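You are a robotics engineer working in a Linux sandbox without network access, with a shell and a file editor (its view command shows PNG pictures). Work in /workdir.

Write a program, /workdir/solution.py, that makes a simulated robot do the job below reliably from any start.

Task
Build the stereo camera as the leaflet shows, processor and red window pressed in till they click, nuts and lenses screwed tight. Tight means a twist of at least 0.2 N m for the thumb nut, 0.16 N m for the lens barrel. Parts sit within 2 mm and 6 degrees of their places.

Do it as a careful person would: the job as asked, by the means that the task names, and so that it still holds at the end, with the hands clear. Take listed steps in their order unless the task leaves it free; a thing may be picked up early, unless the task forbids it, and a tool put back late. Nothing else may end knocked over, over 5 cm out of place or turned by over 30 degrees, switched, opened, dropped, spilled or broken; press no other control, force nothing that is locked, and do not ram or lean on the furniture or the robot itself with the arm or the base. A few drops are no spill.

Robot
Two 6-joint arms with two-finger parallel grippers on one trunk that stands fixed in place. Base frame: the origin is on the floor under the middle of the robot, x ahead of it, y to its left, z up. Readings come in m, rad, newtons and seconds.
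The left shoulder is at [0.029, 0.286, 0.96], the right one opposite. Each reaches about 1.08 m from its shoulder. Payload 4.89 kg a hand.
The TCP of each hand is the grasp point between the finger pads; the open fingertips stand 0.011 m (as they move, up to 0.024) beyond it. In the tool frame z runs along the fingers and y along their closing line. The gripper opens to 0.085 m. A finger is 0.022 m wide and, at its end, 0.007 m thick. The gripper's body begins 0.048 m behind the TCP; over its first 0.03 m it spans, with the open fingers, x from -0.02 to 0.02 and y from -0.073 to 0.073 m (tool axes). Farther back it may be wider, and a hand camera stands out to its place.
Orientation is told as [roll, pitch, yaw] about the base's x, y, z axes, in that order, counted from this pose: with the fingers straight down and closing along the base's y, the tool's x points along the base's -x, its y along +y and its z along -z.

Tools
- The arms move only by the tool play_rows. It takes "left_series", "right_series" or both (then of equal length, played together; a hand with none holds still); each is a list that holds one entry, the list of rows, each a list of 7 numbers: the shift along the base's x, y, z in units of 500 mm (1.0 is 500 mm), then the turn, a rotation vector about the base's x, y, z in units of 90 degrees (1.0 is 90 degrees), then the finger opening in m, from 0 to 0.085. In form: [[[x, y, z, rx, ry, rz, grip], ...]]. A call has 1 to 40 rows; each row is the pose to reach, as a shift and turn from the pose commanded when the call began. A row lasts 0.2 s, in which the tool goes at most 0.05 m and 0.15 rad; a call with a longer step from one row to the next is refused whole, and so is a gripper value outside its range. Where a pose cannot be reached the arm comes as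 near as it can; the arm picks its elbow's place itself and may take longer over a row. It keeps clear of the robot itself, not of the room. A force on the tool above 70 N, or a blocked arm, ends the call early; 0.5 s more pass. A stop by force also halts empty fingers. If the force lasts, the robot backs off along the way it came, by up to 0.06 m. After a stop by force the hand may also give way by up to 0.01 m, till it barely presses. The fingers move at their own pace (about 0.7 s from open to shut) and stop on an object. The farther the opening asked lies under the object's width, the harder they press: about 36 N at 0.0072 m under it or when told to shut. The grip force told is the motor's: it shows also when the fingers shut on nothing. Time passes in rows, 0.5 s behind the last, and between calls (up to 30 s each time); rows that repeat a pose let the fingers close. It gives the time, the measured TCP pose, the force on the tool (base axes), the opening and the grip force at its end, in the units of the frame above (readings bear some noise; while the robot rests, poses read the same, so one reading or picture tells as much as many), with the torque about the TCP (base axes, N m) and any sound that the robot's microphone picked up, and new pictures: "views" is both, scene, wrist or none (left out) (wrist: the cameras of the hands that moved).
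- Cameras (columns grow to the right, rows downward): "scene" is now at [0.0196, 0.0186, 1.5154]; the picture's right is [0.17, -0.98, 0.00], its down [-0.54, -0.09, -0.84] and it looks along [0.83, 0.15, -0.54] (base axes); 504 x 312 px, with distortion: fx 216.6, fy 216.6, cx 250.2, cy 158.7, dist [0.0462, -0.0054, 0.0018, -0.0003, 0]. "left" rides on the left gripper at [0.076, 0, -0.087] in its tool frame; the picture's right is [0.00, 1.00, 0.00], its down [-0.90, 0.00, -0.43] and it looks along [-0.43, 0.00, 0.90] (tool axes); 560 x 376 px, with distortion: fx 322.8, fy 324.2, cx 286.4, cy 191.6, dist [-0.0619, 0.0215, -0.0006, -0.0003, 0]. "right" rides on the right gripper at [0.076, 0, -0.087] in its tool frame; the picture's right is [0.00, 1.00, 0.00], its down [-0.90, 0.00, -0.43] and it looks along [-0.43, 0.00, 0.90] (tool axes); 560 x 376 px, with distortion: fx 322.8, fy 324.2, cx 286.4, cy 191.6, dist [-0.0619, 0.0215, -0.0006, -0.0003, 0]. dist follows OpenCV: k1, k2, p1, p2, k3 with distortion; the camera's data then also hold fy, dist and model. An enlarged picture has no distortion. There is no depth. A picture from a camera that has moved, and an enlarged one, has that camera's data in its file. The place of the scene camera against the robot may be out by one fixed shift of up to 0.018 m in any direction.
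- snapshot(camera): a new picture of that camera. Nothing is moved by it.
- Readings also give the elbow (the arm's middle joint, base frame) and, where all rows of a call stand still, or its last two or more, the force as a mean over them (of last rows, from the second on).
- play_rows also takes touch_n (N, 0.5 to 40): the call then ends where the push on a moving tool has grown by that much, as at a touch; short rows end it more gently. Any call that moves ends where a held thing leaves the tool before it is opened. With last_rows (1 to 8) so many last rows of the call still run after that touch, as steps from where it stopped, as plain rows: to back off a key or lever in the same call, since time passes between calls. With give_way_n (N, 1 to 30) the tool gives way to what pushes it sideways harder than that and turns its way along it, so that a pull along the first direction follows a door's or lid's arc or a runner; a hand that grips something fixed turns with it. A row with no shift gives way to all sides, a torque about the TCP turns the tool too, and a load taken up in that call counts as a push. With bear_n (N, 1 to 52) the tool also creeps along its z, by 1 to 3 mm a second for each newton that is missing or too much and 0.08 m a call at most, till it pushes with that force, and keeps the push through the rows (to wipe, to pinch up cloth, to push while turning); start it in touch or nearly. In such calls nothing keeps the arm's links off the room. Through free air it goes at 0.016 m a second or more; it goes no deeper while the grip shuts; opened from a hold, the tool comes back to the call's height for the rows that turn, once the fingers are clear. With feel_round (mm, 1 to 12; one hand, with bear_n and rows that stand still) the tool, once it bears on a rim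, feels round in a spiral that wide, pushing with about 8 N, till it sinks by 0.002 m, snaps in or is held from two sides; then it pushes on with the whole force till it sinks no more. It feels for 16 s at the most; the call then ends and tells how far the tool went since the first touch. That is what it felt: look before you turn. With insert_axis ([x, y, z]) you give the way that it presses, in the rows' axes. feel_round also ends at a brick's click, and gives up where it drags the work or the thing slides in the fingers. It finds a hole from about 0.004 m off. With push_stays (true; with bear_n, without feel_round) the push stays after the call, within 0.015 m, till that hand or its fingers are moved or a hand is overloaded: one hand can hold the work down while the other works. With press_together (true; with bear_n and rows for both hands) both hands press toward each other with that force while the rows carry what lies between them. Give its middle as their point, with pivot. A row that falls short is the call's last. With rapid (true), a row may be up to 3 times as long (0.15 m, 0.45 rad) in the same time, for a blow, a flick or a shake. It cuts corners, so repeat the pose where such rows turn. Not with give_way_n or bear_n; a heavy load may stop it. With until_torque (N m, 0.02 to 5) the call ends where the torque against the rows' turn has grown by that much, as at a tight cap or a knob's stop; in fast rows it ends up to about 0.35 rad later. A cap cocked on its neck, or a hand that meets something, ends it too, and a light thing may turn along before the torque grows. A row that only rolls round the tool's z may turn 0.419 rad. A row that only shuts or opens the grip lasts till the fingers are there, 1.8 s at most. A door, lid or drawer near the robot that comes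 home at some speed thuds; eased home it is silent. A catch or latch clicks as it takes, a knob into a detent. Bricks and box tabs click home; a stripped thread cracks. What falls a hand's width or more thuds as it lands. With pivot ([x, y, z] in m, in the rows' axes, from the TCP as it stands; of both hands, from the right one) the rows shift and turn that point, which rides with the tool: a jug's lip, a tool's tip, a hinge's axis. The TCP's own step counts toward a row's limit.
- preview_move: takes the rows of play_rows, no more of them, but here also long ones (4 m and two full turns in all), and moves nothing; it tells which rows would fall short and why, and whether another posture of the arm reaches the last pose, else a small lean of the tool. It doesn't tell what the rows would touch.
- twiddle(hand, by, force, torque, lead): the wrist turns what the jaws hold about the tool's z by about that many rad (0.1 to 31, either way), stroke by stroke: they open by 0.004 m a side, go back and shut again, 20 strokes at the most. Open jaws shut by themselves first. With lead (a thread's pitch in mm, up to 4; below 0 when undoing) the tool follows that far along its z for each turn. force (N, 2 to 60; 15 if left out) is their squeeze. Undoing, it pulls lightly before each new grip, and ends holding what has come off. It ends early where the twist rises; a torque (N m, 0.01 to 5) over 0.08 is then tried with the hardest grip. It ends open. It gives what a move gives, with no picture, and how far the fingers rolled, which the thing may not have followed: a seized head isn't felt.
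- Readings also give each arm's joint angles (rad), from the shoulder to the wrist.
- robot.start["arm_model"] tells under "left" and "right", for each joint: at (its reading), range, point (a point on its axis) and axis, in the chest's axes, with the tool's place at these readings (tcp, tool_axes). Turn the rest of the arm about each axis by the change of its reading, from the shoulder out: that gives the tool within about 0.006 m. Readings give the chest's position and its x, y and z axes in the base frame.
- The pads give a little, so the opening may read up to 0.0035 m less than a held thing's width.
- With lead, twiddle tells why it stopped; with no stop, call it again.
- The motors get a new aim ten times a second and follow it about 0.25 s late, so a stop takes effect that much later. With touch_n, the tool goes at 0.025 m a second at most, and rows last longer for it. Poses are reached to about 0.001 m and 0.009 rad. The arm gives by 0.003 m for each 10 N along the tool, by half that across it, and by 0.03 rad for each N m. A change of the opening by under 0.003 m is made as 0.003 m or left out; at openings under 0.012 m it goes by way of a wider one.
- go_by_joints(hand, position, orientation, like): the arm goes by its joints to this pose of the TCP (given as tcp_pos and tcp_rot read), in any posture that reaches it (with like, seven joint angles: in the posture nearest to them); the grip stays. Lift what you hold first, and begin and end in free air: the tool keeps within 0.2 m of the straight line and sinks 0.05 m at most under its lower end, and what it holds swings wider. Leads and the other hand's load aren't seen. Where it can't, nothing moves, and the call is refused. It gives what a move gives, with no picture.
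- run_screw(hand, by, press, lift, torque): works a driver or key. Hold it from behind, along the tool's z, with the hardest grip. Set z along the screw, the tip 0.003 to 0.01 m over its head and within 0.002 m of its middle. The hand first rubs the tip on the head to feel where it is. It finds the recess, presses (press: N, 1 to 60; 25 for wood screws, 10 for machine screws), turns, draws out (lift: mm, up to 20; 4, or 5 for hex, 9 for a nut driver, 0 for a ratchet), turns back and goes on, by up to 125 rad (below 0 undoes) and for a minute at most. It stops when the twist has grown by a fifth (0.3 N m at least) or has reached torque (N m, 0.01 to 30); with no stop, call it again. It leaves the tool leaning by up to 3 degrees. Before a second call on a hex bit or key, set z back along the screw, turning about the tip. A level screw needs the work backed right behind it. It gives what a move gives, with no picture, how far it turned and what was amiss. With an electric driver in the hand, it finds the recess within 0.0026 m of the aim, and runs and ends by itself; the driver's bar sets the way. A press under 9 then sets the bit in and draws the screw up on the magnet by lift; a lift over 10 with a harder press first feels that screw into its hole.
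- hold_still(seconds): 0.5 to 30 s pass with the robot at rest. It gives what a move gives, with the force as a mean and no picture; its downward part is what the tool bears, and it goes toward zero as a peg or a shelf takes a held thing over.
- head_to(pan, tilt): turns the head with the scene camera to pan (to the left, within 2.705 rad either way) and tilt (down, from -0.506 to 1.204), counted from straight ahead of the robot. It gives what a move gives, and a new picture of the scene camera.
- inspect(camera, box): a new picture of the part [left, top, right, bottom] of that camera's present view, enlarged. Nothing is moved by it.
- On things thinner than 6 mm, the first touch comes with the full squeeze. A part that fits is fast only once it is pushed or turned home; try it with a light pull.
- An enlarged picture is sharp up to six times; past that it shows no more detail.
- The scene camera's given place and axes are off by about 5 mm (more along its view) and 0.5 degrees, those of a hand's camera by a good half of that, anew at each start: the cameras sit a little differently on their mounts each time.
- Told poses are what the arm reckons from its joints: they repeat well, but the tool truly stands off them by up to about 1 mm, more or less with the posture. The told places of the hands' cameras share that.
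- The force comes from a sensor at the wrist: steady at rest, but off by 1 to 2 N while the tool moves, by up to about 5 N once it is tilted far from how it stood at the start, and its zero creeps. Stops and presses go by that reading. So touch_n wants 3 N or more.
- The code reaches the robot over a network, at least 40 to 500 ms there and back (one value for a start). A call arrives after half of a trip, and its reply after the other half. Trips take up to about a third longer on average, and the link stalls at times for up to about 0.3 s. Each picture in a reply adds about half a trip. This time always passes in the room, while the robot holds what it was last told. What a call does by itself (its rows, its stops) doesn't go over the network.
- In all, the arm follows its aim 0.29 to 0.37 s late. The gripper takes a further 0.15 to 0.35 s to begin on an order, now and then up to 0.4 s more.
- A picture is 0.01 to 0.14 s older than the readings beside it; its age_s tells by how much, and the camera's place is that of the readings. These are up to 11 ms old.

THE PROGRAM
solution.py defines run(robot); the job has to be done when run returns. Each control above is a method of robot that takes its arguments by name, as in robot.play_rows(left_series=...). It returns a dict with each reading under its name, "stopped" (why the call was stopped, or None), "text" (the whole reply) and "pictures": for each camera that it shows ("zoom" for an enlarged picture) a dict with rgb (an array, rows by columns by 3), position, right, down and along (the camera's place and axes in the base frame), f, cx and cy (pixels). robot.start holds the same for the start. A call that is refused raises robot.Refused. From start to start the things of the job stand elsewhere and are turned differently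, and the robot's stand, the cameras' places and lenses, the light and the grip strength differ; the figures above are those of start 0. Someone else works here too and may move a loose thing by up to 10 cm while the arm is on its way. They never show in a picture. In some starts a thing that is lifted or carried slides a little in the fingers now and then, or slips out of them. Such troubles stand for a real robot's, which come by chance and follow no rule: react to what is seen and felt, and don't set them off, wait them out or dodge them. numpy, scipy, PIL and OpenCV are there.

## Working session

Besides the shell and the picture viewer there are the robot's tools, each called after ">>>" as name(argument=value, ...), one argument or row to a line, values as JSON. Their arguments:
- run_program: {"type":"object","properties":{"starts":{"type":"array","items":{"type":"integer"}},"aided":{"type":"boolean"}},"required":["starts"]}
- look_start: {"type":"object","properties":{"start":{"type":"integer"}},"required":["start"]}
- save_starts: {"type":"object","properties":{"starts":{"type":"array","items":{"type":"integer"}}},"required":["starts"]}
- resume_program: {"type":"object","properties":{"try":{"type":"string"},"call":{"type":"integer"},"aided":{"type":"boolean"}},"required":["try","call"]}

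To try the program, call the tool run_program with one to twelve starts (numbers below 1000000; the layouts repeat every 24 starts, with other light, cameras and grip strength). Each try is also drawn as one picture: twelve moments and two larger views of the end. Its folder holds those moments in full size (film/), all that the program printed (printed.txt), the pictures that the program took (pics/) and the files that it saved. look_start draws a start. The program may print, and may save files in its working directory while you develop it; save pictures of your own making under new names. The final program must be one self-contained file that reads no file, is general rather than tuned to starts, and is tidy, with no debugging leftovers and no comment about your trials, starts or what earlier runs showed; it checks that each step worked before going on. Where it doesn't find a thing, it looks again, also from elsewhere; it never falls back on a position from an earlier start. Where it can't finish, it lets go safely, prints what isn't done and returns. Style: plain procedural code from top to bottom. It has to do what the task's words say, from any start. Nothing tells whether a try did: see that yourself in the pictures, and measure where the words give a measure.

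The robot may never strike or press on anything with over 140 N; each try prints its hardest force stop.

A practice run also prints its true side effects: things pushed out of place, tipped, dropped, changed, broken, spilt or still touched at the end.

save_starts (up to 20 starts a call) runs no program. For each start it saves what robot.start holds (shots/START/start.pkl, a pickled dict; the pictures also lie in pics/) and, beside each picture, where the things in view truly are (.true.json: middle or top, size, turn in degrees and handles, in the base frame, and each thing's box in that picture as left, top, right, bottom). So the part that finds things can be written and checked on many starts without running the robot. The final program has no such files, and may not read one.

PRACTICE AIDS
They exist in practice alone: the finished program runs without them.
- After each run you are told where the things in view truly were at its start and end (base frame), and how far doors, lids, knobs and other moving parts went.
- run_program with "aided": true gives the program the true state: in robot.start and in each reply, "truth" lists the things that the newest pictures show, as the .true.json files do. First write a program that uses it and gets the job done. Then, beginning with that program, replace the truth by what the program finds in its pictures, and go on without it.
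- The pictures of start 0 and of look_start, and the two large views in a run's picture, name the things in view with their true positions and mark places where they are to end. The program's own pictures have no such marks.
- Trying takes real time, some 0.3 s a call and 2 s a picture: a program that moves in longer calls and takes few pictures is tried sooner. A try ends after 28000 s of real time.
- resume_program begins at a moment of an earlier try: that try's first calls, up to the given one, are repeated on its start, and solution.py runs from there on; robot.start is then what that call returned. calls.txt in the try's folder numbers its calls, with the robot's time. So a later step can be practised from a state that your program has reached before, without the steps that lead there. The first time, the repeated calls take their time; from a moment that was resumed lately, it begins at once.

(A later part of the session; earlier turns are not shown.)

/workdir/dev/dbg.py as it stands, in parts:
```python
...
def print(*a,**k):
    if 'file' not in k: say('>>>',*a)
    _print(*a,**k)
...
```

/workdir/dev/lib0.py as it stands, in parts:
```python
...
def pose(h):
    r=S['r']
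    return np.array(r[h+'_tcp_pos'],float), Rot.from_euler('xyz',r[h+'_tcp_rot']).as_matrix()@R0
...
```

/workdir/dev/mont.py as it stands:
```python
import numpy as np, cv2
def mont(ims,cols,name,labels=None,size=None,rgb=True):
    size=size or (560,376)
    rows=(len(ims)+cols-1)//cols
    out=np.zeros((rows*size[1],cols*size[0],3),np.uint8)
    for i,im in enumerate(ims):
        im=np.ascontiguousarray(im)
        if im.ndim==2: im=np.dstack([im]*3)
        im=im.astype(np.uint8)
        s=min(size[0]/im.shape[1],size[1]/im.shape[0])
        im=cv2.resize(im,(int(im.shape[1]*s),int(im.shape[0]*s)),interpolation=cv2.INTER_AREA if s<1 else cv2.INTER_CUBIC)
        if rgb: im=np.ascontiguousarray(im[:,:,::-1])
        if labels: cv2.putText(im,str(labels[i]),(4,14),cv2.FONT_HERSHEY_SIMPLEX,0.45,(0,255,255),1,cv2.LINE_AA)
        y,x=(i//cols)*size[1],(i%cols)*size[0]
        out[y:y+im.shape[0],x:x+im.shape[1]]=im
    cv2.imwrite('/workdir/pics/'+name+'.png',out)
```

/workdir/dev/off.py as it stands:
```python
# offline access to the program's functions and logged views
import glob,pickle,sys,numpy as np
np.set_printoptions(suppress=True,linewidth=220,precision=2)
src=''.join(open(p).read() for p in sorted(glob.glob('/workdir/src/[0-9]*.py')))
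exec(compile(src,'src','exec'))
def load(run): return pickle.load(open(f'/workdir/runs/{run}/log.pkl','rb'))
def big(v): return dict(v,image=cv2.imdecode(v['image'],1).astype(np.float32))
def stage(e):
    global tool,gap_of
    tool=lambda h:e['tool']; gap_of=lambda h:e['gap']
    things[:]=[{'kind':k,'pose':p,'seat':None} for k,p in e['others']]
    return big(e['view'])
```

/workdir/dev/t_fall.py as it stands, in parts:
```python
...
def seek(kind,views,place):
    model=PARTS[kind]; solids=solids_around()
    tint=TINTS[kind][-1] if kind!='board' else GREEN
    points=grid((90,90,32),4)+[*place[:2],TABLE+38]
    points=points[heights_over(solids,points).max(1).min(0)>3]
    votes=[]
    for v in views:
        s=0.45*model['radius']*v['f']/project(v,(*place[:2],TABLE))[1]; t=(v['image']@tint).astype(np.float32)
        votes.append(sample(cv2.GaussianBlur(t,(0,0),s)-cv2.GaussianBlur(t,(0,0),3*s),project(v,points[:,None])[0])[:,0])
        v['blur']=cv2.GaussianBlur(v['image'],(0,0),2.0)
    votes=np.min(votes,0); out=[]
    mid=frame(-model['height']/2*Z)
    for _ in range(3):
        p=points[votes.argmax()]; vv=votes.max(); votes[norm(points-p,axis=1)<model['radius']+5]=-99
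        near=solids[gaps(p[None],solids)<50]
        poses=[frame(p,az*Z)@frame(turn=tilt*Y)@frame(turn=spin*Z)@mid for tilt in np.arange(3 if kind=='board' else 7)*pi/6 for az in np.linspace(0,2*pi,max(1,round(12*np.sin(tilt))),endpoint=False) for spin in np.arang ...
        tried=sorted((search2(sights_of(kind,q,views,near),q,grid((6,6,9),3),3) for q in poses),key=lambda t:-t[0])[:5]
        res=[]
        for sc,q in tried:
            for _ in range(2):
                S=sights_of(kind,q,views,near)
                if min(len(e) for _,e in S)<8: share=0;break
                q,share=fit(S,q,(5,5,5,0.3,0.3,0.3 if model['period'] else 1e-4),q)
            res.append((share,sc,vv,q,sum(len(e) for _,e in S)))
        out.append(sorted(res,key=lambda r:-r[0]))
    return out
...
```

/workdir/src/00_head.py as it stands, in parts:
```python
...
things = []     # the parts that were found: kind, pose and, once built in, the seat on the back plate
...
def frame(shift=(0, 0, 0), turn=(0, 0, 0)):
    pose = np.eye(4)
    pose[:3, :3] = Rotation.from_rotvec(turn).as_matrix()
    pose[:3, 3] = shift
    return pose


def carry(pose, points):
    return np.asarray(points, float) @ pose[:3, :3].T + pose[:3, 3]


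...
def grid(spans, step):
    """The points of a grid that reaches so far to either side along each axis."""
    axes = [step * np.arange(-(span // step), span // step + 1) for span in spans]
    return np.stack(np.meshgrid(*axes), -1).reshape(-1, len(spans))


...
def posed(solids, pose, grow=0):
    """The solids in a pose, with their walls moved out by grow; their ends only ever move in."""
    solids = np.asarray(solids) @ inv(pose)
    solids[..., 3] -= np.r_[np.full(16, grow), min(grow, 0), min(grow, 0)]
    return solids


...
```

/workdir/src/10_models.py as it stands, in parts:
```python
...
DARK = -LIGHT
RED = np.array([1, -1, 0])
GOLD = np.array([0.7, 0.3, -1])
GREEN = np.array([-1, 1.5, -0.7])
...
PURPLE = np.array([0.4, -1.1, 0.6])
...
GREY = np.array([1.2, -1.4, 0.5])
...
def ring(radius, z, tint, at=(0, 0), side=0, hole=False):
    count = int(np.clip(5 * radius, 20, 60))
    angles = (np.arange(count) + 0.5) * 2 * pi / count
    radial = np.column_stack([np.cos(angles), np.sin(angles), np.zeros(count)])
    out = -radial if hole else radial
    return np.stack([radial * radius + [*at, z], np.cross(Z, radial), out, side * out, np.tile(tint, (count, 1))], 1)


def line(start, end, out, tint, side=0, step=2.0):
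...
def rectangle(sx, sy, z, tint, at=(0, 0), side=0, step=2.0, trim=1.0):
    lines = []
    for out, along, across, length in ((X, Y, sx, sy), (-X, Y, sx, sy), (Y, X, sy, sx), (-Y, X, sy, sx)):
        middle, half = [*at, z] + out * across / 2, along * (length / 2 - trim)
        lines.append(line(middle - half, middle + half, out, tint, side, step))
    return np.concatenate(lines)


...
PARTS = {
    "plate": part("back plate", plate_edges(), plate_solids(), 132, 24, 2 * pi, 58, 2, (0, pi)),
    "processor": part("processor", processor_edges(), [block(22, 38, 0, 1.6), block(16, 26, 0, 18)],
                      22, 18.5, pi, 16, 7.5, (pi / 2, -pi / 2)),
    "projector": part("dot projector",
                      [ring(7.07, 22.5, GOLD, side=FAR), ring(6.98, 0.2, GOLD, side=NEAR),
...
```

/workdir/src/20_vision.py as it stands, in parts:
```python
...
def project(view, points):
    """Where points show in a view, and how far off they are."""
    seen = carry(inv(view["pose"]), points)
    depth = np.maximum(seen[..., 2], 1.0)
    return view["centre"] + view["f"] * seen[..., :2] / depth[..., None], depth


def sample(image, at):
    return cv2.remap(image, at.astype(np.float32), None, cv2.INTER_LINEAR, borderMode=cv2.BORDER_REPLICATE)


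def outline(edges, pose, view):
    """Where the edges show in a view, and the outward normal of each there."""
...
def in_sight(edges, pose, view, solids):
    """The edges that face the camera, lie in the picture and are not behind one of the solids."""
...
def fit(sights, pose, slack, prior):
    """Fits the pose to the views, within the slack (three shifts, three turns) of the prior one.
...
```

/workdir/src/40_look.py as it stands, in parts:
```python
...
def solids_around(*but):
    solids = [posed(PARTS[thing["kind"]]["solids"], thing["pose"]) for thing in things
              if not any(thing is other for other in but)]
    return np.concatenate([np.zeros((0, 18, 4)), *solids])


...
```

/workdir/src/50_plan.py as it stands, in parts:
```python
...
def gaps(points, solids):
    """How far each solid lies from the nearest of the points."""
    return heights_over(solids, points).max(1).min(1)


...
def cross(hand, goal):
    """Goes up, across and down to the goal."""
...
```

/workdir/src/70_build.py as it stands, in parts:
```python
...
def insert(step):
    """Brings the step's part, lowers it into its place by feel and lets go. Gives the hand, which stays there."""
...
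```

```bash
cd /workdir && export OMP_NUM_THREADS=1 OPENBLAS_NUM_THREADS=1 && sed -i 's/points=grid((90,90,32),4)/points=grid((80,80,32),4)/' dev/t_fall.py && (python3 dev/t_fall.py 032_start25 032_start27 032_start28 > /tmp/a.txt &  python3 dev/t_fall.py 032_start30 032_start32 032_start33 > /tmp/b.txt; wait); cat /tmp/a.txt /tmp/b.txt
```

```text
25 0 window    4s v 11 s0.46 sh0.68/0.64 n 34 t129 -- | v  9 s0.27 sh0.40/0.28 n155 t 89 -- | v  7 s0.21 sh0.32/0.29 n 73 t152 -- [556]
25 1 nut       3s v 15 s0.34 sh0.32/0.28 n155 t142 OK 2.8 t 90 | v 10 s0.30 sh0.31/0.29 n176 t119 OK 5.6 t 90 | v  6 s0.27 sh0.30/0.29 n199 t 60 -- [16]
25 2 projector 2s v  1 s0.03 sh0.08/0.07 n156 t118 -- | v  1 s0.03 sh0.08/0.05 n133 t 91 -- | v  0 s0.04 sh0.12/0.11 n156 t 83 -- [113]
25 3 filter    2s v 36 s0.79 sh0.77/0.67 n222 t  2 OK 0.6 t  0 | v 23 s0.60 sh0.66/0.56 n126 t169 OK 0.7 t  0 | v  9 s0.40 sh0.25/0.15 n126 t162 -- [86]
25 4 nut       3s v 18 s0.42 sh0.27/0.23 n153 t 60 -- | v 18 s0.47 sh0.27/0.26 n112 t119 -- | v 18 s0.44 sh0.31/0.30 n130 t114 -- [504, 58]
25 5 board     3s v 15 s0.66 sh0.87/0.00 n270 t 17 OK 1.1 t 16 | v 15 s0.42 sh0.38/0.00 n293 t 60 -- | v 12 s0.44 sh0.27/0.25 n 92 t 13 -- [24]
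25 6 lens      3s v 51 s0.77 sh0.50/0.44 n315 t  9 OK 0.6 t180 | v 41 s0.45 sh0.32/0.29 n303 t 74 -- | v 29 s0.42 sh0.28/0.22 n334 t 34 -- [421, 41]
25 7 processor 7s v 35 s0.70 sh0.94/0.89 n178 t 22 OK 0.8 t 21 | v 29 s0.69 sh0.49/0.32 n195 t 30 OK 6.3 t 21 | v 13 s0.33 sh0.37/0.34 n 82 t 30 -- [2]
27 0 lens      3s v 46 s0.63 sh0.50/0.43 n319 t  1 OK 5.4 t180 | v 38 s0.51 sh0.31/0.30 n300 t 72 -- | v 35 s0.40 sh0.22/0.19 n316 t177 -- [42]
27 1 window    3s v 78 s0.88 sh0.35/0.31 n188 t 79 OK 1.0 t 39 | v 58 s0.79 sh0.41/0.35 n157 t 91 OK 1.7 t 39 | v 16 s0.72 sh0.36/0.31 n131 t141 -- [9]
27 2 filter    3s v 13 s0.70 sh0.64/0.55 n 53 t137 -- | v  9 s0.57 sh0.65/0.64 n 52 t137 -- | v  8 s0.35 sh0.84/0.67 n 32 t113 -- [139]
27 3 projector 2s v 34 s0.90 sh0.63/0.60 n156 t178 OK 2.0 t  0 | v 31 s0.84 sh0.65/0.61 n156 t178 OK 1.9 t  0 | v 19 s0.90 sh0.65/0.60 n156 t178 OK 1.9 t  0 [24]
27 4 board     4s v 18 s0.52 sh0.81/0.31 n264 t  2 OK 1.3 t  0 | v 15 s0.31 sh0.26/0.26 n262 t 65 -- | v  9 s0.18 sh0.14/0.00 n213 t  6 -- [36]
27 5 processor 6s v 39 s0.83 sh0.85/0.50 n183 t  1 OK 0.8 t  0 | v 20 s0.45 sh0.25/0.23 n208 t 88 -- | v 14 s0.44 sh0.32/0.21 n193 t 35 -- [26]
27 6 nut       3s v 43 s0.52 sh0.24/0.23 n178 t 90 -- | v 25 s0.40 sh0.26/0.23 n196 t 71 -- | v 19 s0.53 sh0.27/0.25 n 71 t124 -- [20]
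27 7 board     3s v 20 s0.43 sh0.40/0.29 n 93 t 42 -- | v 18 s0.56 sh0.49/0.25 n187 t 20 OK 5.5 t  9 | v 13 s0.43 sh0.33/0.27 n162 t 59 -- [103, 2]
27 8 lens      3s v 44 s0.59 sh0.35/0.30 n285 t123 OK 0.6 t 90 | v 41 s0.57 sh0.29/0.24 n294 t146 OK 6.7 t 90 | v 31 s0.42 sh0.26/0.21 n287 t 65 -- [679, 3]
27 9 nut       2s v 16 s0.73 sh0.47/0.42 n167 t 16 OK 2.8 t180 | v 13 s0.53 sh0.37/0.28 n112 t177 -- | v  9 s0.29 sh0.29/0.27 n157 t 87 -- [370, 71]
28 0 board     4s v 14 s0.31 sh0.28/0.21 n266 t 61 -- | v 10 s0.23 sh0.29/0.14 n280 t 58 -- | v  5 s0.26 sh0.20/0.00 n290 t 60 -- [31]
28 1 window    3s v 83 s0.93 sh0.63/0.58 n143 t120 OK 2.7 t180 | v 64 s0.82 sh0.72/0.63 n120 t176 OK 1.6 t180 | v 20 s0.74 sh0.29/0.27 n154 t155 -- [11]
28 2 nut       4s v 46 s0.79 sh0.39/0.36 n153 t 88 -- | v 45 s0.54 sh0.25/0.23 n153 t 84 -- | v 19 s0.40 sh0.30/0.28 n150 t145 OK 6.7 t 90 [54]
28 3 filter    2s v  1 s0.05 sh0.18/0.13 n126 t150 -- | v  1 s0.04 sh0.22/0.20 n 50 t150 -- | v  1 s0.03 sh0.13/0.13 n126 t101 -- [115]
28 4 lens      4s v 50 s0.81 sh0.60/0.37 n324 t  2 OK 0.5 t  0 | v 44 s0.64 sh0.38/0.28 n313 t 64 -- | v 42 s0.60 sh0.35/0.30 n313 t 61 -- [18]
28 5 filter    3s v 24 s0.87 sh0.76/0.67 n222 t  2 OK 1.0 t  0 | v 13 s0.32 sh0.27/0.24 n126 t136 -- | v 11 s0.38 sh0.38/0.19 n220 t 64 -- [247, 1]
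28 6 projector 3s v  2 s0.10 sh0.35/0.26 n156 t150 -- | v  2 s0.06 sh0.23/0.22 n182 t109 -- | v  1 s0.07 sh0.25/0.21 n156 t145 -- [537]
28 7 board     5s v 12 s0.35 sh0.26/0.18 n269 t 65 -- | v  8 s0.21 sh0.25/0.00 n264 t 57 -- | v  6 s0.26 sh0.23/0.21 n257 t 56 -- [371, 29]
28 8 processor 7s v 31 s0.78 sh0.78/0.36 n178 t 14 OK 1.1 t 13 | v 24 s0.62 sh0.46/0.34 n129 t 25 OK 7.2 t 13 | v 21 s0.47 sh0.31/0.29 n202 t 59 -- [5]
28 9 lens      3s v 45 s0.62 sh0.46/0.39 n306 t 11 OK 1.0 t180 | v 37 s0.48 sh0.34/0.30 n290 t 77 -- | v 27 s0.35 sh0.24/0.20 n318 t  7 -- [308, 43]
28 10 nut       2s v 14 s0.72 sh0.57/0.48 n170 t  4 OK 0.7 t  0 | v 13 s0.34 sh0.22/0.21 n135 t106 -- | v 12 s0.30 sh0.25/0.24 n 80 t 62 -- [465, 39]
30 0 lens      4s v 45 s0.67 sh0.40/0.34 n286 t 87 OK 1.4 t 90 | v 45 s0.52 sh0.30/0.29 n296 t153 -- | v 21 s0.40 sh0.19/0.19 n351 t150 -- [34]
30 1 nut       2s v  6 s0.24 sh0.29/0.27 n191 t 75 -- | v  6 s0.49 sh0.22/0.21 n144 t 91 -- | v  5 s0.26 sh0.32/0.26 n156 t165 -- [420]
30 2 filter    2s v 49 s0.90 sh0.48/0.38 n126 t144 -- | v 39 s0.86 sh0.46/0.38 n126 t137 -- | v 31 s0.84 sh0.49/0.48 n126 t144 -- [73]
30 3 board     3s v 15 s0.48 sh0.29/0.26 n262 t 29 OK 6.0 t 12 | v 10 s0.32 sh0.41/0.00 n121 t 33 -- | v 10 s0.30 sh0.34/0.22 n 91 t 23 -- [0]
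30 4 board     3s v 14 s0.42 sh0.33/0.20 n264 t 45 OK 2.2 t 26 | v 11 s0.19 sh0.23/0.19 n289 t 60 -- | v  8 s0.20 sh0.21/0.20 n228 t  0 -- [109, 17]
30 5 filter    3s v 60 s0.90 sh0.55/0.53 n126 t144 -- | v 56 s0.67 sh0.36/0.36 n126 t115 -- | v 38 s0.87 sh0.50/0.34 n126 t142 -- [47, 63]
30 6 projector 2s v 30 s0.56 sh0.60/0.44 n156 t 97 OK 2.3 t 90 | v  5 s0.37 sh0.26/0.17 n156 t102 -- | v  0 s0.02 sh0.06/0.04 n163 t119 -- [99]
30 7 processor 6s v 42 s0.74 sh0.93/0.41 n181 t  2 OK 0.4 t  0 | v 31 s0.58 sh0.29/0.26 n192 t 29 -- | v 10 s0.30 sh0.35/0.27 n141 t119 -- [34]
30 8 lens      3s v 57 s0.72 sh0.58/0.36 n290 t 91 OK 0.7 t 90 | v 56 s0.65 sh0.32/0.29 n317 t 55 -- | v 44 s0.53 sh0.31/0.27 n290 t149 -- [9, 468]
30 9 nut       2s v  1 s0.04 sh0.18/0.17 n154 t143 -- | v  1 s0.03 sh0.17/0.12 n143 t118 -- | v  1 s0.03 sh0.18/0.16 n154 t144 -- [768, 92]
32 0 window    2s v 80 s0.92 sh0.37/0.35 n169 t140 OK 1.9 t 90 | v 79 s0.92 sh0.42/0.37 n154 t110 OK 0.5 t 90 | v 24 s0.66 sh0.27/0.24 n120 t163 -- [13]
32 1 nut       3s v 20 s0.68 sh0.49/0.45 n157 t143 OK 5.2 t  0 | v 17 s0.62 sh0.38/0.34 n154 t 83 -- | v 16 s0.47 sh0.35/0.22 n 89 t141 -- [2]
32 2 board     4s v 13 s0.29 sh0.27/0.26 n269 t 57 -- | v 10 s0.19 sh0.20/0.19 n279 t 58 -- | v  6 s0.22 sh0.22/0.16 n265 t 61 -- [27]
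32 3 lens      4s v 38 s0.63 sh0.31/0.31 n329 t 28 -- | v 36 s0.60 sh0.34/0.26 n309 t 57 -- | v 31 s0.42 sh0.28/0.26 n295 t 89 -- [25]
32 4 projector 3s v 37 s0.67 sh0.59/0.56 n156 t176 OK 0.8 t  0 | v 33 s0.66 sh0.58/0.56 n156 t177 OK 0.7 t  0 | v 24 s0.63 sh0.50/0.35 n156 t176 OK 0.8 t  0 [1]
32 5 processor 7s v 36 s0.89 sh0.92/0.38 n179 t  1 OK 1.1 t  0 | v 20 s0.41 sh0.25/0.22 n180 t 61 -- | v 13 s0.41 sh0.28/0.27 n159 t 61 -- [30]
32 6 filter    3s v 19 s0.80 sh0.71/0.63 n222 t  5 OK 1.1 t  0 | v 13 s0.38 sh0.30/0.27 n126 t177 -- | v 12 s0.39 sh0.73/0.26 n222 t  4 OK 1.0 t  0 [72]
32 7 nut       3s v 12 s0.37 sh0.36/0.28 n 55 t149 -- | v 12 s0.41 sh0.28/0.25 n 82 t 53 -- | v 12 s0.58 sh0.54/0.50 n188 t 19 OK 0.4 t 17 [294, 19]
32 8 board     5s v 16 s0.40 sh0.37/0.30 n150 t 61 -- | v  9 s0.20 sh0.23/0.12 n270 t 58 -- | v  6 s0.17 sh0.23/0.18 n246 t 57 -- [130, 2]
32 9 lens      3s v 35 s0.54 sh0.37/0.34 n326 t 64 OK 6.0 t 90 | v 34 s0.51 sh0.32/0.22 n288 t146 -- | v 21 s0.34 sh0.26/0.20 n323 t 32 -- [454, 14]
33 0 board     6s v 11 s0.30 sh0.27/0.25 n255 t 58 -- | v  8 s0.19 sh0.22/0.11 n282 t 57 -- | v  4 s0.29 sh0.20/0.00 n291 t 57 -- [26]
33 1 filter    3s v 53 s0.79 sh0.37/0.36 n122 t 84 OK 1.4 t 90 | v 45 s0.84 sh0.47/0.28 n105 t155 OK 3.8 t 90 | v 24 s0.63 sh0.33/0.26 n126 t146 OK 5.9 t 90 [16]
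33 2 projector 2s v 34 s0.90 sh0.65/0.56 n136 t177 OK 1.5 t  0 | v 30 s0.75 sh0.60/0.58 n156 t177 OK 1.4 t  0 | v 29 s0.89 sh0.65/0.57 n136 t177 OK 1.5 t  0 [0]
33 3 window    2s v 68 s0.93 sh0.49/0.46 n122 t158 OK 0.5 t180 | v 46 s0.88 sh0.76/0.49 n 89 t175 OK 1.0 t180 | v 24 s0.62 sh0.36/0.31 n 99 t149 -- [69]
33 4 filter    2s v 53 s0.78 sh0.41/0.27 n116 t157 OK 2.9 t 90 | v 44 s0.66 sh0.30/0.20 n126 t155 -- | v 26 s0.81 sh0.70/0.40 n222 t  3 OK 1.0 t180 [26, 39]
33 5 nut       3s v 11 s0.29 sh0.22/0.20 n181 t 33 -- | v 11 s0.31 sh0.21/0.17 n125 t 91 -- | v 10 s0.28 sh0.19/0.18 n181 t 73 -- [177]
33 6 lens      2s v 58 s0.84 sh0.62/0.44 n298 t  3 OK 0.6 t  0 | v 47 s0.66 sh0.37/0.34 n286 t112 -- | v 45 s0.72 sh0.38/0.35 n328 t 35 -- [15]
33 7 board     4s v 14 s0.38 sh0.27/0.00 n264 t 57 -- | v 13 s0.26 sh0.20/0.18 n122 t 61 -- | v 11 s0.23 sh0.21/0.17 n258 t 62 -- [393, 16]
33 8 lens      5s v 51 s0.61 sh0.42/0.25 n321 t  6 OK 1.4 t180 | v 39 s0.48 sh0.24/0.22 n351 t145 -- | v 33 s0.42 sh0.26/0.23 n322 t 34 -- [276, 38]
33 9 processor 8s v 39 s0.77 sh0.75/0.57 n196 t 99 OK 0.7 t100 | v 31 s0.57 sh0.35/0.33 n197 t 96 OK 4.1 t100 | v 15 s0.30 sh0.25/0.16 n193 t 32 -- [26]
33 10 nut       3s v 19 s0.39 sh0.28/0.24 n201 t 65 OK 1.7 t 90 | v 13 s0.54 sh0.46/0.37 n149 t149 -- | v 13 s0.34 sh0.32/0.26 n160 t 79 -- [468, 17]
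```

```bash
cd /workdir && export OMP_NUM_THREADS=1 OPENBLAS_NUM_THREADS=1 && cat > dev/t_fall.py <<'E'
exec(open('/workdir/dev/off.py').read())
import time
sys.path.insert(0,'/workdir/dev')
from mont import mont
ANY=np.zeros(3)
TINT={'processor':PURPLE,'projector':GOLD,'board':GREEN,'filter':RED,'nut':GREY,'window':RED,'lens':DARK}
DRUMS={'projector':[(7,0,24)],'filter':[(9,0,13.5)],'nut':[(8,0,5),(12.6,5,15)],'window':[(7,0,4),(11,4,15.5)],'lens':[(12.5,0,6),(16,6,30)]}
def contour(kind,pose,view):
    if pose[2,2]>0.75 or kind=='board': return PARTS[kind]['edges']
    eye=carry(inv(pose),view['pose'][:3,3]); E=[]
    if kind=='processor':
        for sx,sy,lo,hi in ((22,38,0,1.6),(16,26,1.6,18)):
            E+=[rectangle(sx,sy,z,ANY) for z in (lo,hi)]+[line((s*sx/2,t*sy/2,lo),(s*sx/2,t*sy/2,hi),s*X+t*Y,ANY) for s in(1,-1) for t in (1,-1)]
        return np.concatenate(E)
    side=np.cross(Z,eye); side/=norm(side)
    for r,lo,hi in DRUMS[kind]:
        E+=[ring(r-0.2,lo+0.2,ANY),ring(r-0.2,hi-0.2,ANY)]+[line(s*r*side+lo*Z,s*r*side+hi*Z,s*side,ANY,step=1.3) for s in(1,-1)]
    m=PARTS[kind]['edges']; marks=m[np.sum(m[:,0]*m[:,2],1)<-1]
    return np.concatenate([*E,marks])
def along(change,edges):
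    tint=edges[:,4]
    return np.where(tint.any(1),np.sum(change*tint,-1),norm(change,axis=-1)/1.7)
def match(view, edges, pose, reach):
    at, normal = outline(edges, pose, view)
    span = reach * view["f"] / np.median(project(view, carry(pose, edges[:, 0]))[1])
    steps = 0.5 * np.arange(-int(2 * span) - 5, int(2 * span) + 6)
    profiles = sample(view["image"], at + steps[:, None,None] * normal)
    slope = along(-8 * gaussian_filter1d(profiles, 2.0, axis=0, order=1, mode="nearest"),edges).T
    before, here, after = slope[:, :-2], slope[:, 1:-1], slope[:, 2:]
    merit = np.where((here >= before) & (here > after), here, 0) * np.exp(-0.5 * (steps[1:-1] / (0.8 * span + 1)) ** 2)
    offset = steps[1:-1] + 0.25 * (before - after) / np.minimum(before - 2 * here + after, -1e-9)
    offset = np.take_along_axis(offset, merit.argmax(1)[:, None], 1)
    found = merit.max(1) > THR
    return edges[found, 0], (at + offset * normal)[found], normal[found]
THR=6
def sights_of(kind,pose,views,solids):
    own=posed(PARTS[kind]['solids'],pose,-0.7)
    return [(v,in_sight(contour(kind,pose,v),pose,v,np.concatenate([own,solids]))) for v in views]
def search2(sights,pose,shifts,grain):
    score=np.zeros(len(shifts))
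    for view,edges in sights:
        if not len(edges): continue
        scale=view['f']/project(view,pose[:3,3])[1]
        across=outline(edges,pose,view)[1]*max(0.7*grain*scale,1)
        at=project(view,carry(pose,edges[:,0])+shifts[:,None])[0]
        contrast=sample(view['blur'],at-across)-sample(view['blur'],at+across)
        score+=np.tanh(along(contrast,edges)/25).sum(1)
    n=sum(len(e) for _,e in sights)
    return score.max()/(n+10),frame(shifts[score.argmax()])@pose
def examine(kind,views,p,solids):
    model=PARTS[kind]; mid=frame(-model['height']/2*Z)
    near=solids[gaps(p[None],solids)<50]
    poses=[frame(p,az*Z)@frame(turn=tilt*Y)@frame(turn=spin*Z)@mid for tilt in np.arange(2 if kind=='board' else 7)*pi/6 for az in np.linspace(0,2*pi,max(1,round(12*np.sin(tilt))),endpoint=False) for spin in np.arange(0,model['period'] or 0.1,pi/9)]
    tried=sorted((search2(sights_of(kind,q,views,near),q,grid((8,8,10),2),1.7) for q in poses),key=lambda t:-t[0])[:10]
    res=[]
    for sc,q in tried:
        for _ in range(2):
            S=sights_of(kind,q,views,near)
            if min(len(e) for _,e in S)<8: share=0;break
            q,share=fit(S,q,(5,5,5,0.3,0.3,0.3 if model['period'] else 1e-4),q)
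        res.append((share,sc,0,q,sum(len(e) for _,e in S),S))
    return sorted(res,key=lambda r:-r[0])
NAMES={'processor':'processor','projector':'dot','board':'sensor','filter':'filter','nut':'thumb','window':'projector w','lens':'lens'}
if __name__=='__main__':
  ims=[];names=[]; rng=np.random.default_rng(0)
  for d in sys.argv[2:]:
    for i,e in enumerate(pickle.load(open(f'/workdir/runs/{d}/drops.pkl','rb'))):
        things[:]=e['things']; kind=e['kind']; views=[big(v) for v,_ in e['views']]
        for v in views: v['blur']=cv2.GaussianBlur(v['image'],(0,0),1.0)
        tr=[t for t in e['truth'] if t['name'].startswith(NAMES[kind]) and not any(norm(1000*np.array(t['centre'][:2])-o['pose'][:2,3])<8 for o in things) and norm(1000*np.array(t['centre'][:2])-e['at'][:2])<60]
        for t in tr[:1]:
            t0=time.time(); c0=1000*np.array(t['centre']); res=examine(kind,views,c0+rng.uniform(-3,3,3),solids_around())
            share,sc,vv,q,n,S=res[0]; c=carry(q,PARTS[kind]['height']/2*Z); tilt=np.degrees(np.arccos(np.clip(q[2,2],-1,1)))
            alt=max([r[0] for r in res if r[3][:3,2]@q[:3,2]<0.8]+[0])
            print(d[-2:],i,'%-9s'%kind,'%.0fs'%(time.time()-t0),'s%.2f sh%.2f/%.2f n%3d t%3.0f true %3d err %.1f'%(sc,share,alt,n,tilt,t.get('tilt',0),norm(c-c0)),'' if abs(tilt-t.get('tilt',0))<10 else 'BAD',flush=True)
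            for v,ed in S:
                x,y=project(v,c0)[0].astype(int); x=np.clip(x,50,510); y=np.clip(y,50,326); im=cv2.resize(v['image'][y-50:y+50,x-50:x+50].astype(np.uint8),None,fx=2.2,fy=2.2,interpolation=cv2.INTER_CUBIC)
                for p in project(v,carry(q,ed[:,0]))[0]: cv2.circle(im,tuple((((p-[x-50,y-50])+0.5)*2.2*16-8).astype(int)),12,(255,255,0),-1,cv2.LINE_AA,4)
                if share<0.7 or abs(tilt-t.get('tilt',0))>=10: ims.append(im[:,:,::-1]); names.append(f"{d[-2:]}.{i} {share:.2f}")
  mont(ims,9,sys.argv[1],names,size=(220,220),rgb=False)
E
(python3 dev/t_fall.py m1 032_start25 032_start27 032_start28 > /tmp/a.txt &  python3 dev/t_fall.py m2 032_start30 032_start32 032_start33 > /tmp/b.txt; wait); cat /tmp/a.txt /tmp/b.txt
```

```text
25 1 nut       4s s0.48 sh0.46/0.33 n498 t 91 true  90 err 5.3 
25 4 nut       4s s0.60 sh0.53/0.26 n513 t177 true 180 err 0.5 
25 5 board     6s s0.59 sh0.97/0.00 n465 t 16 true  16 err 1.4 
25 6 lens      5s s0.71 sh0.39/0.37 n655 t176 true 180 err 4.6 
25 7 processor 34s s0.69 sh0.95/0.39 n299 t 22 true  21 err 0.8 
27 0 lens      5s s0.69 sh0.60/0.35 n675 t177 true 180 err 0.5 
27 1 window    4s s0.63 sh0.58/0.39 n262 t 34 true  39 err 1.4 
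27 3 projector 3s s0.88 sh0.95/0.70 n159 t  0 true   0 err 1.3 
27 4 board     6s s0.48 sh0.94/0.00 n520 t  1 true   0 err 1.3 
27 5 processor 36s s0.71 sh0.94/0.59 n235 t  1 true   0 err 1.0 
27 6 nut       4s s0.85 sh0.93/0.40 n229 t  1 true   0 err 1.8 
27 7 board     6s s0.72 sh0.89/0.37 n496 t 10 true   9 err 0.6 
27 8 lens      6s s0.70 sh0.38/0.31 n415 t 85 true  90 err 1.5 
28 0 board     7s s0.45 sh0.97/0.00 n520 t  1 true   0 err 0.8 
28 1 window    5s s0.81 sh0.74/0.37 n486 t177 true 180 err 1.6 
28 2 nut       5s s0.47 sh0.37/0.35 n416 t 63 true  90 err 5.8 BAD
28 4 lens      5s s0.63 sh0.84/0.48 n339 t  0 true   0 err 0.6 
28 5 filter    3s s0.75 sh1.00/0.83 n191 t  1 true   0 err 0.8 
28 7 board     7s s0.78 sh0.98/0.00 n499 t  1 true   0 err 1.1 
28 8 processor 34s s0.70 sh0.81/0.50 n253 t 13 true  13 err 1.0 
28 9 lens      6s s0.61 sh0.46/0.31 n679 t176 true 180 err 2.0 
28 10 nut       5s s0.68 sh0.88/0.36 n226 t  0 true   0 err 1.3 
30 0 lens      6s s0.71 sh0.39/0.31 n416 t 86 true  90 err 1.3 
30 3 board     6s s0.55 sh0.96/0.33 n423 t 13 true  12 err 0.9 
30 4 board     6s s0.50 sh0.79/0.38 n450 t 27 true  26 err 0.6 
30 5 filter    3s s0.93 sh0.93/0.86 n223 t  2 true 180 err 0.6 BAD
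30 7 processor 32s s0.91 sh0.97/0.57 n257 t  1 true   0 err 0.6 
30 8 lens      5s s0.78 sh0.58/0.37 n390 t 92 true  90 err 0.8 
32 0 window    4s s0.73 sh0.57/0.34 n475 t 90 true  90 err 0.8 
32 1 nut       4s s0.87 sh0.99/0.51 n232 t  0 true   0 err 0.7 
32 2 board     7s s0.56 sh0.81/0.00 n473 t  1 true   0 err 0.5 
32 3 lens      6s s0.71 sh0.50/0.47 n415 t 88 true  90 err 1.9 
32 4 projector 3s s0.82 sh0.92/0.78 n160 t  1 true   0 err 0.3 
32 5 processor 37s s0.87 sh0.97/0.53 n258 t  1 true   0 err 0.9 
32 7 nut       5s s0.59 sh0.95/0.39 n232 t 17 true  17 err 0.5 
32 8 board     6s s0.58 sh0.97/0.36 n514 t 11 true  11 err 0.9 
32 9 lens      6s s0.65 sh0.41/0.34 n408 t 86 true  90 err 2.2 
33 0 board     7s s0.48 sh0.92/0.00 n519 t  1 true   0 err 1.2 
33 1 filter    3s s0.82 sh0.47/0.45 n236 t155 true  90 err 2.2 BAD
33 2 projector 4s s0.62 sh0.94/0.77 n151 t  1 true   0 err 0.4 
33 4 filter    3s s0.80 sh0.52/0.46 n257 t157 true  90 err 2.2 BAD
33 6 lens      6s s0.61 sh0.91/0.53 n344 t  1 true   0 err 0.7 
33 7 board     6s s0.60 sh0.81/0.34 n447 t 16 true  17 err 0.9 
33 8 lens      6s s0.70 sh0.52/0.35 n675 t176 true 180 err 1.5 
33 9 processor 34s s0.64 sh0.56/0.48 n414 t 95 true 100 err 0.7 
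33 10 nut       4s s0.52 sh0.35/0.34 n508 t146 true  90 err 1.8 BAD
```

View /workdir/pics/m2.png

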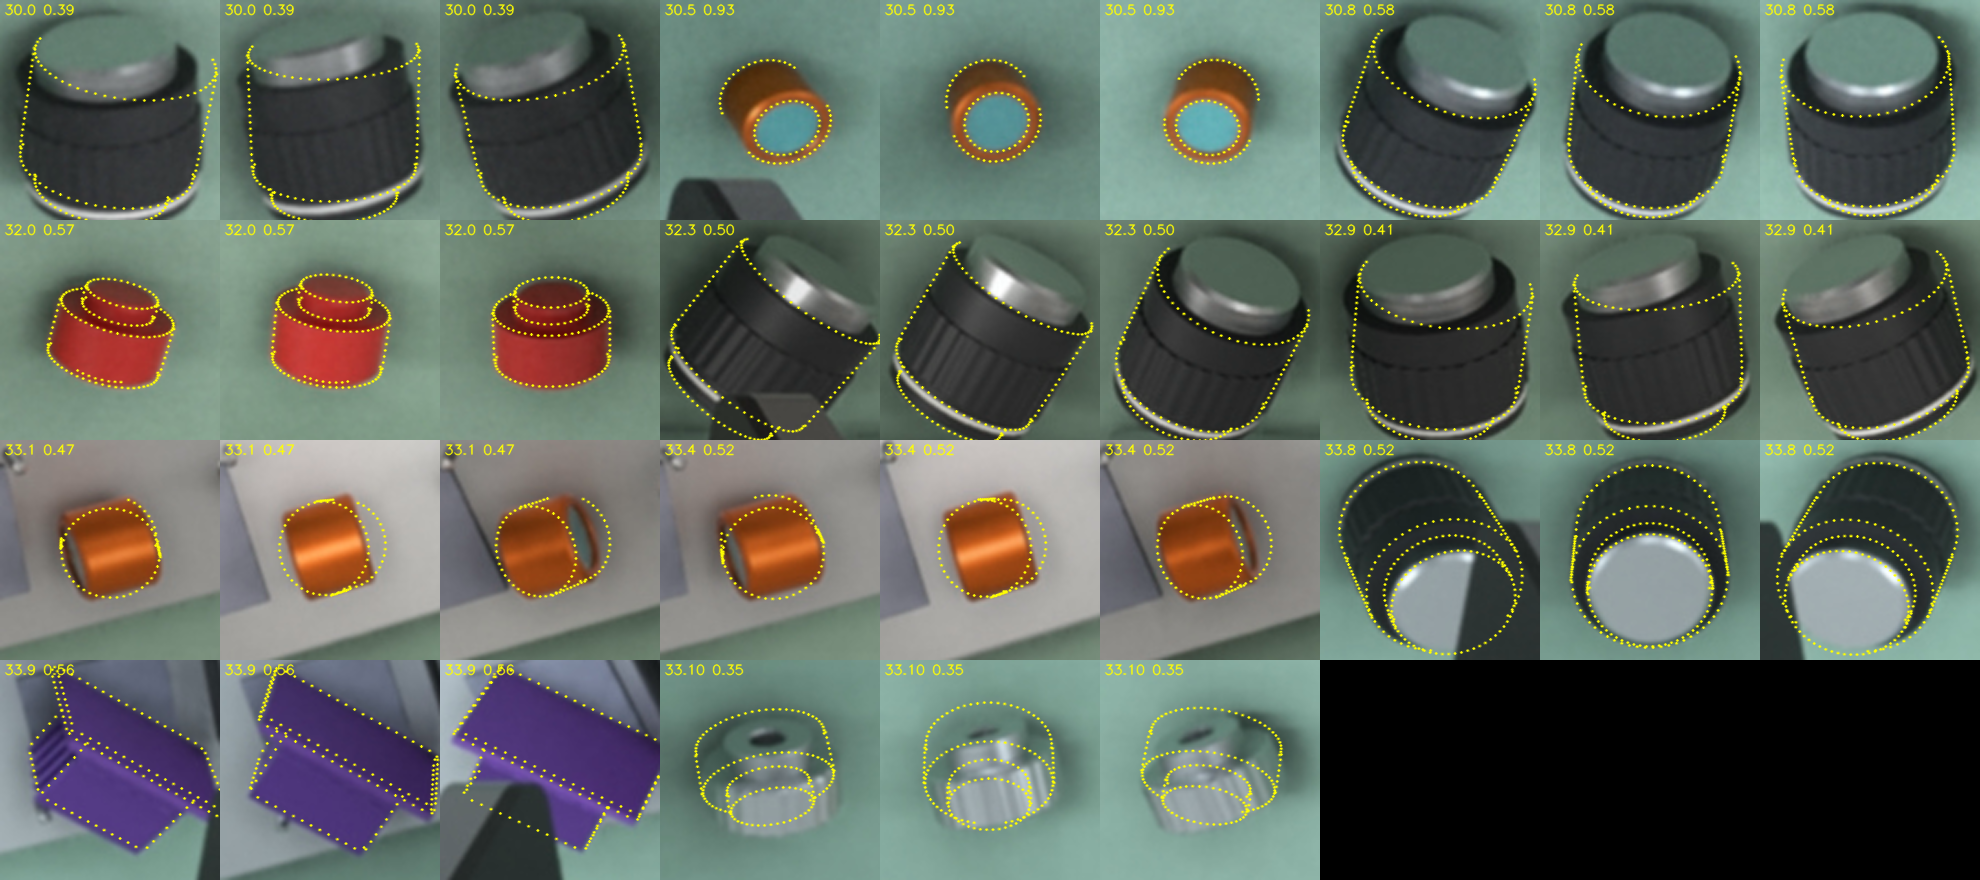

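```bash
cd /workdir && export OMP_NUM_THREADS=1 OPENBLAS_NUM_THREADS=1 && python3 - <<'E'
s=open('dev/t_fall.py').read()
a=s.index('def examine'); b=s.index('NAMES=')
s=s[:a]+'''def attitudes(kind):
    period=PARTS[kind]['period']
    spins=np.arange(0,period or 0.1,pi/9)
    slants=[np.zeros(3)]+[frame(turn=a*pi/3*Z)[:3,0]*0.45 for a in range(6)]
    up=[frame(turn=s)@frame(turn=t*Z) for s in slants for t in spins]
    over=[frame(turn=a*pi/9*Z)@frame(turn=pi/2*Y)@frame(turn=t*Z) for a in range(18) for t in np.arange(0,period or 0.1,pi/2)]+[frame(turn=pi*Y)@frame(turn=t*Z) for t in spins]
    return up,over
def examine(kind,views,p,solids):
    model=PARTS[kind]; mid=frame(-model['height']/2*Z)
    near=solids[gaps(p[None],solids)<50]
    for poses,sure in zip(attitudes(kind),(0.72,0)):
        poses=[frame(p)@q@mid for q in poses]
        tried=sorted((search2(sights_of(kind,q,views,near),q,grid((6,6,9),1.5 if not sure else 3),1.3 if not sure else 2.5) for q in poses),key=lambda t:-t[0])[:6]
        res=[]
        for sc,q in tried:
            for _ in range(2):
                S=sights_of(kind,q,views,near)
                if min(len(e) for _,e in S)<8: share=0;break
                q,share=fit(S,q,(5,5,5,0.15,0.15,0.15 if model['period'] else 1e-4),q)
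            res.append((share,sc,0,q,sum(len(e) for _,e in S),S))
        res=sorted(res,key=lambda r:-(r[0]-0.25)*r[4])
        if res[0][0]>sure: return res
'''+s[b:]
s=s.replace("marks=m[np.sum(m[:,0]*m[:,2],1)<-1]","marks=m[(np.sum(m[:,0]*m[:,2],1)<-1)|((kind=='lens')&(abs(m[:,0,2]-29.7)<1))]").replace("(16,6,30)","(16,6,32.7)")
s=s.replace("return score.max()/(n+10),","return score.max()-0.4*n,")
open('dev/t_fall.py','w').write(s)
E
(python3 dev/t_fall.py m1 032_start25 032_start27 032_start28 > /tmp/a.txt &  python3 dev/t_fall.py m2 032_start30 032_start32 032_start33 > /tmp/b.txt; wait); cat /tmp/a.txt /tmp/b.txt | grep -v -E 'sh(0.[89]|1.0)../.*err [01]\.. $'
```

```text
25 1 nut       4s s8.68 sh0.54/0.30 n497 t 89 true  90 err 1.2 
25 4 nut       3s s86.45 sh0.53/0.34 n512 t177 true 180 err 0.5 
25 5 board     1s s118.08 sh0.96/0.00 n473 t 16 true  16 err 1.4 
25 6 lens      4s s112.71 sh0.51/0.27 n849 t179 true 180 err 0.7 
25 7 processor 1s s113.47 sh0.95/0.55 n299 t 22 true  21 err 0.8 
27 0 lens      4s s130.51 sh0.51/0.31 n857 t178 true 180 err 1.7 
27 1 window    3s s56.06 sh0.32/0.29 n472 t 95 true  39 err 1.7 BAD
27 3 projector 0s s88.02 sh0.95/0.00 n159 t  0 true   0 err 1.3 
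27 4 board     2s s243.71 sh0.94/0.00 n517 t  1 true   0 err 1.3 
27 5 processor 1s s100.99 sh0.93/0.00 n258 t  2 true   0 err 1.0 
27 6 nut       0s s93.74 sh0.93/0.00 n230 t  1 true   0 err 1.8 
27 7 board     2s s126.47 sh0.89/0.00 n498 t 10 true   9 err 0.6 
27 8 lens      4s s126.31 sh0.43/0.38 n842 t 86 true  90 err 0.9 
28 0 board     2s s219.09 sh0.97/0.00 n500 t  1 true   0 err 0.8 
28 1 window    3s s184.77 sh0.74/0.35 n486 t177 true 180 err 1.6 
28 2 nut       3s s42.27 sh0.55/0.37 n487 t 90 true  90 err 2.3 
28 4 lens      0s s64.37 sh0.84/0.00 n339 t  0 true   0 err 0.6 
28 5 filter    0s s100.45 sh0.97/0.00 n225 t  0 true   0 err 0.8 
28 7 board     1s s221.09 sh0.98/0.00 n499 t  1 true   0 err 1.1 
28 8 processor 1s s56.53 sh0.81/0.00 n253 t 13 true  13 err 1.0 
28 9 lens      5s s83.12 sh0.44/0.28 n846 t179 true 180 err 1.7 
28 10 nut       0s s68.40 sh0.87/0.00 n227 t  0 true   0 err 1.3 
30 0 lens      6s s93.15 sh0.39/0.37 n842 t 88 true  90 err 1.5 
30 3 board     2s s95.06 sh0.93/0.00 n496 t 12 true  12 err 0.8 
30 4 board     2s s167.34 sh0.76/0.36 n515 t 27 true  26 err 0.6 
30 5 filter    0s s100.01 sh0.94/0.00 n224 t  2 true 180 err 0.6 BAD
30 7 processor 1s s101.50 sh0.97/0.00 n256 t  1 true   0 err 0.6 
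30 8 lens      5s s133.16 sh0.56/0.38 n838 t 88 true  90 err 1.1 
32 0 window    3s s94.52 sh0.59/0.28 n474 t 90 true  90 err 0.8 
32 1 nut       0s s107.98 sh0.99/0.00 n232 t  0 true   0 err 0.7 
32 2 board     1s s232.84 sh0.79/0.00 n520 t  1 true   0 err 0.6 
32 3 lens      5s s51.68 sh0.45/0.38 n839 t 89 true  90 err 1.4 
32 4 projector 0s s58.05 sh0.94/0.00 n157 t  1 true   0 err 0.3 
32 5 processor 1s s127.17 sh0.97/0.00 n258 t  1 true   0 err 0.9 
32 7 nut       1s s54.97 sh0.95/0.00 n232 t 17 true  17 err 0.5 
32 8 board     2s s145.00 sh0.97/0.00 n514 t 11 true  11 err 0.9 
32 9 lens      4s s85.59 sh0.42/0.40 n840 t 92 true  90 err 1.7 
33 0 board     1s s217.81 sh0.92/0.00 n519 t  1 true   0 err 1.2 
33 1 filter    3s s111.71 sh0.64/0.64 n354 t 91 true  90 err 1.1 
33 2 projector 0s s71.51 sh0.90/0.00 n159 t  1 true   0 err 0.4 
33 4 filter    3s s100.75 sh0.61/0.54 n346 t 89 true  90 err 1.3 
33 6 lens      1s s73.95 sh0.92/0.00 n344 t  1 true   0 err 0.7 
33 7 board     2s s88.72 sh0.83/0.00 n482 t 16 true  17 err 0.9 
33 8 lens      4s s130.28 sh0.49/0.27 n852 t180 true 180 err 1.4 
33 9 processor 5s s44.71 sh0.61/0.31 n413 t 99 true 100 err 0.9 
33 10 nut       2s s44.98 sh0.37/0.34 n497 t 90 true  90 err 3.9 
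```

View /workdir/pics/m1.png

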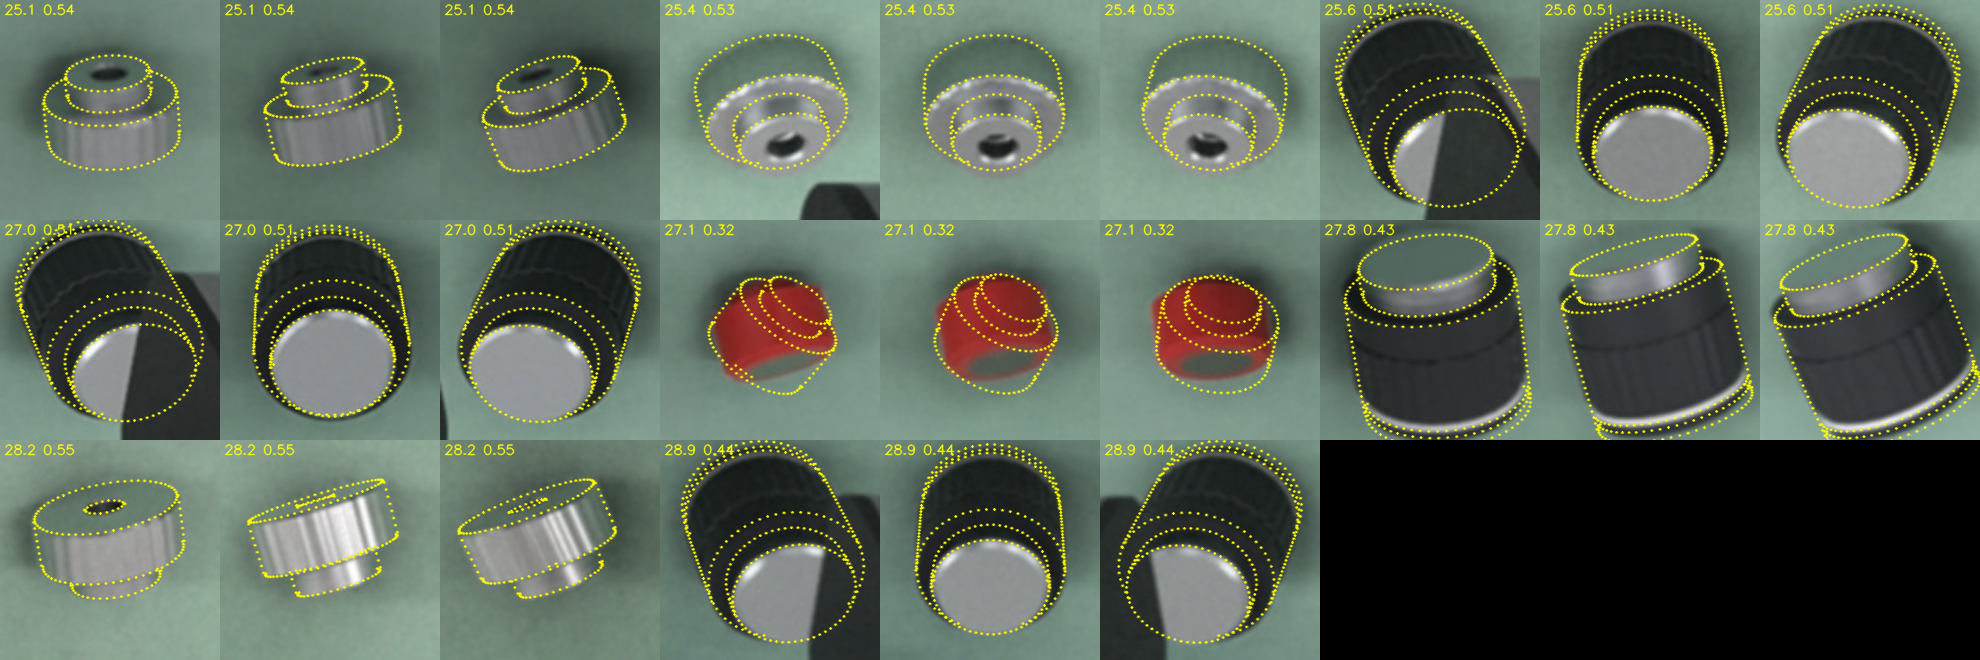

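```bash
cd /workdir && grep -h '  blob' runs/031_*/trace.txt | grep -v -- '-> None' | sed -E "s/.*-> ([a-z]+) .*\[\('[a-z]+', ([0-9.]+)\).*/\1 \2/" | awk '$2<0.86' | sort | uniq -c | head -30; grep -h '  blob' runs/031_*/trace.txt | grep -c -v -- '-> None'; for s in 0 3 4 5 6 8 11; do sed -n '1,/found/p' runs/031_start$s/trace.txt | grep -- '-> None' | cut -c1-130; done
```

```text
      1 board 0.66
      1 cover 0.73
      1 cover 0.83
      1 nut 0.67
      2 nut 0.69
      3 nut 0.7
      1 nut 0.74
      1 processor 0.75
      1 processor 0.76
      1 processor 0.79
133
[  23 c17]   blob 4 [ 910. -153.] 200 -> None None None [('lens', 0.17), ('board', 0.16), ('filter', 0.16)]
[  27 c22]   blob 7 [ 910. -153.] 199 -> None None None [('filter', 0.17), ('lens', 0.16), ('board', 0.14)]
[  17 c13]   blob 2 [ 769. -105.] 296 -> None None None [('filter', 0.21), ('board', 0.17), ('lens', 0.16)]
[  17 c19]   blob 6 [ 903. -247.] 206 -> None None None [('filter', 0.14), ('board', 0.13), ('lens', 0.11)]
[  16 c12]   blob 1 [ 760. -110.] 313 -> None None None [('lens', 0.19), ('filter', 0.18), ('board', 0.18)]
[  48 c41]   blob 13 [ 859. -126.] 397 -> None None None [('processor', 0.0), ('processor', 0.0), ('board', 0.0)]
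```

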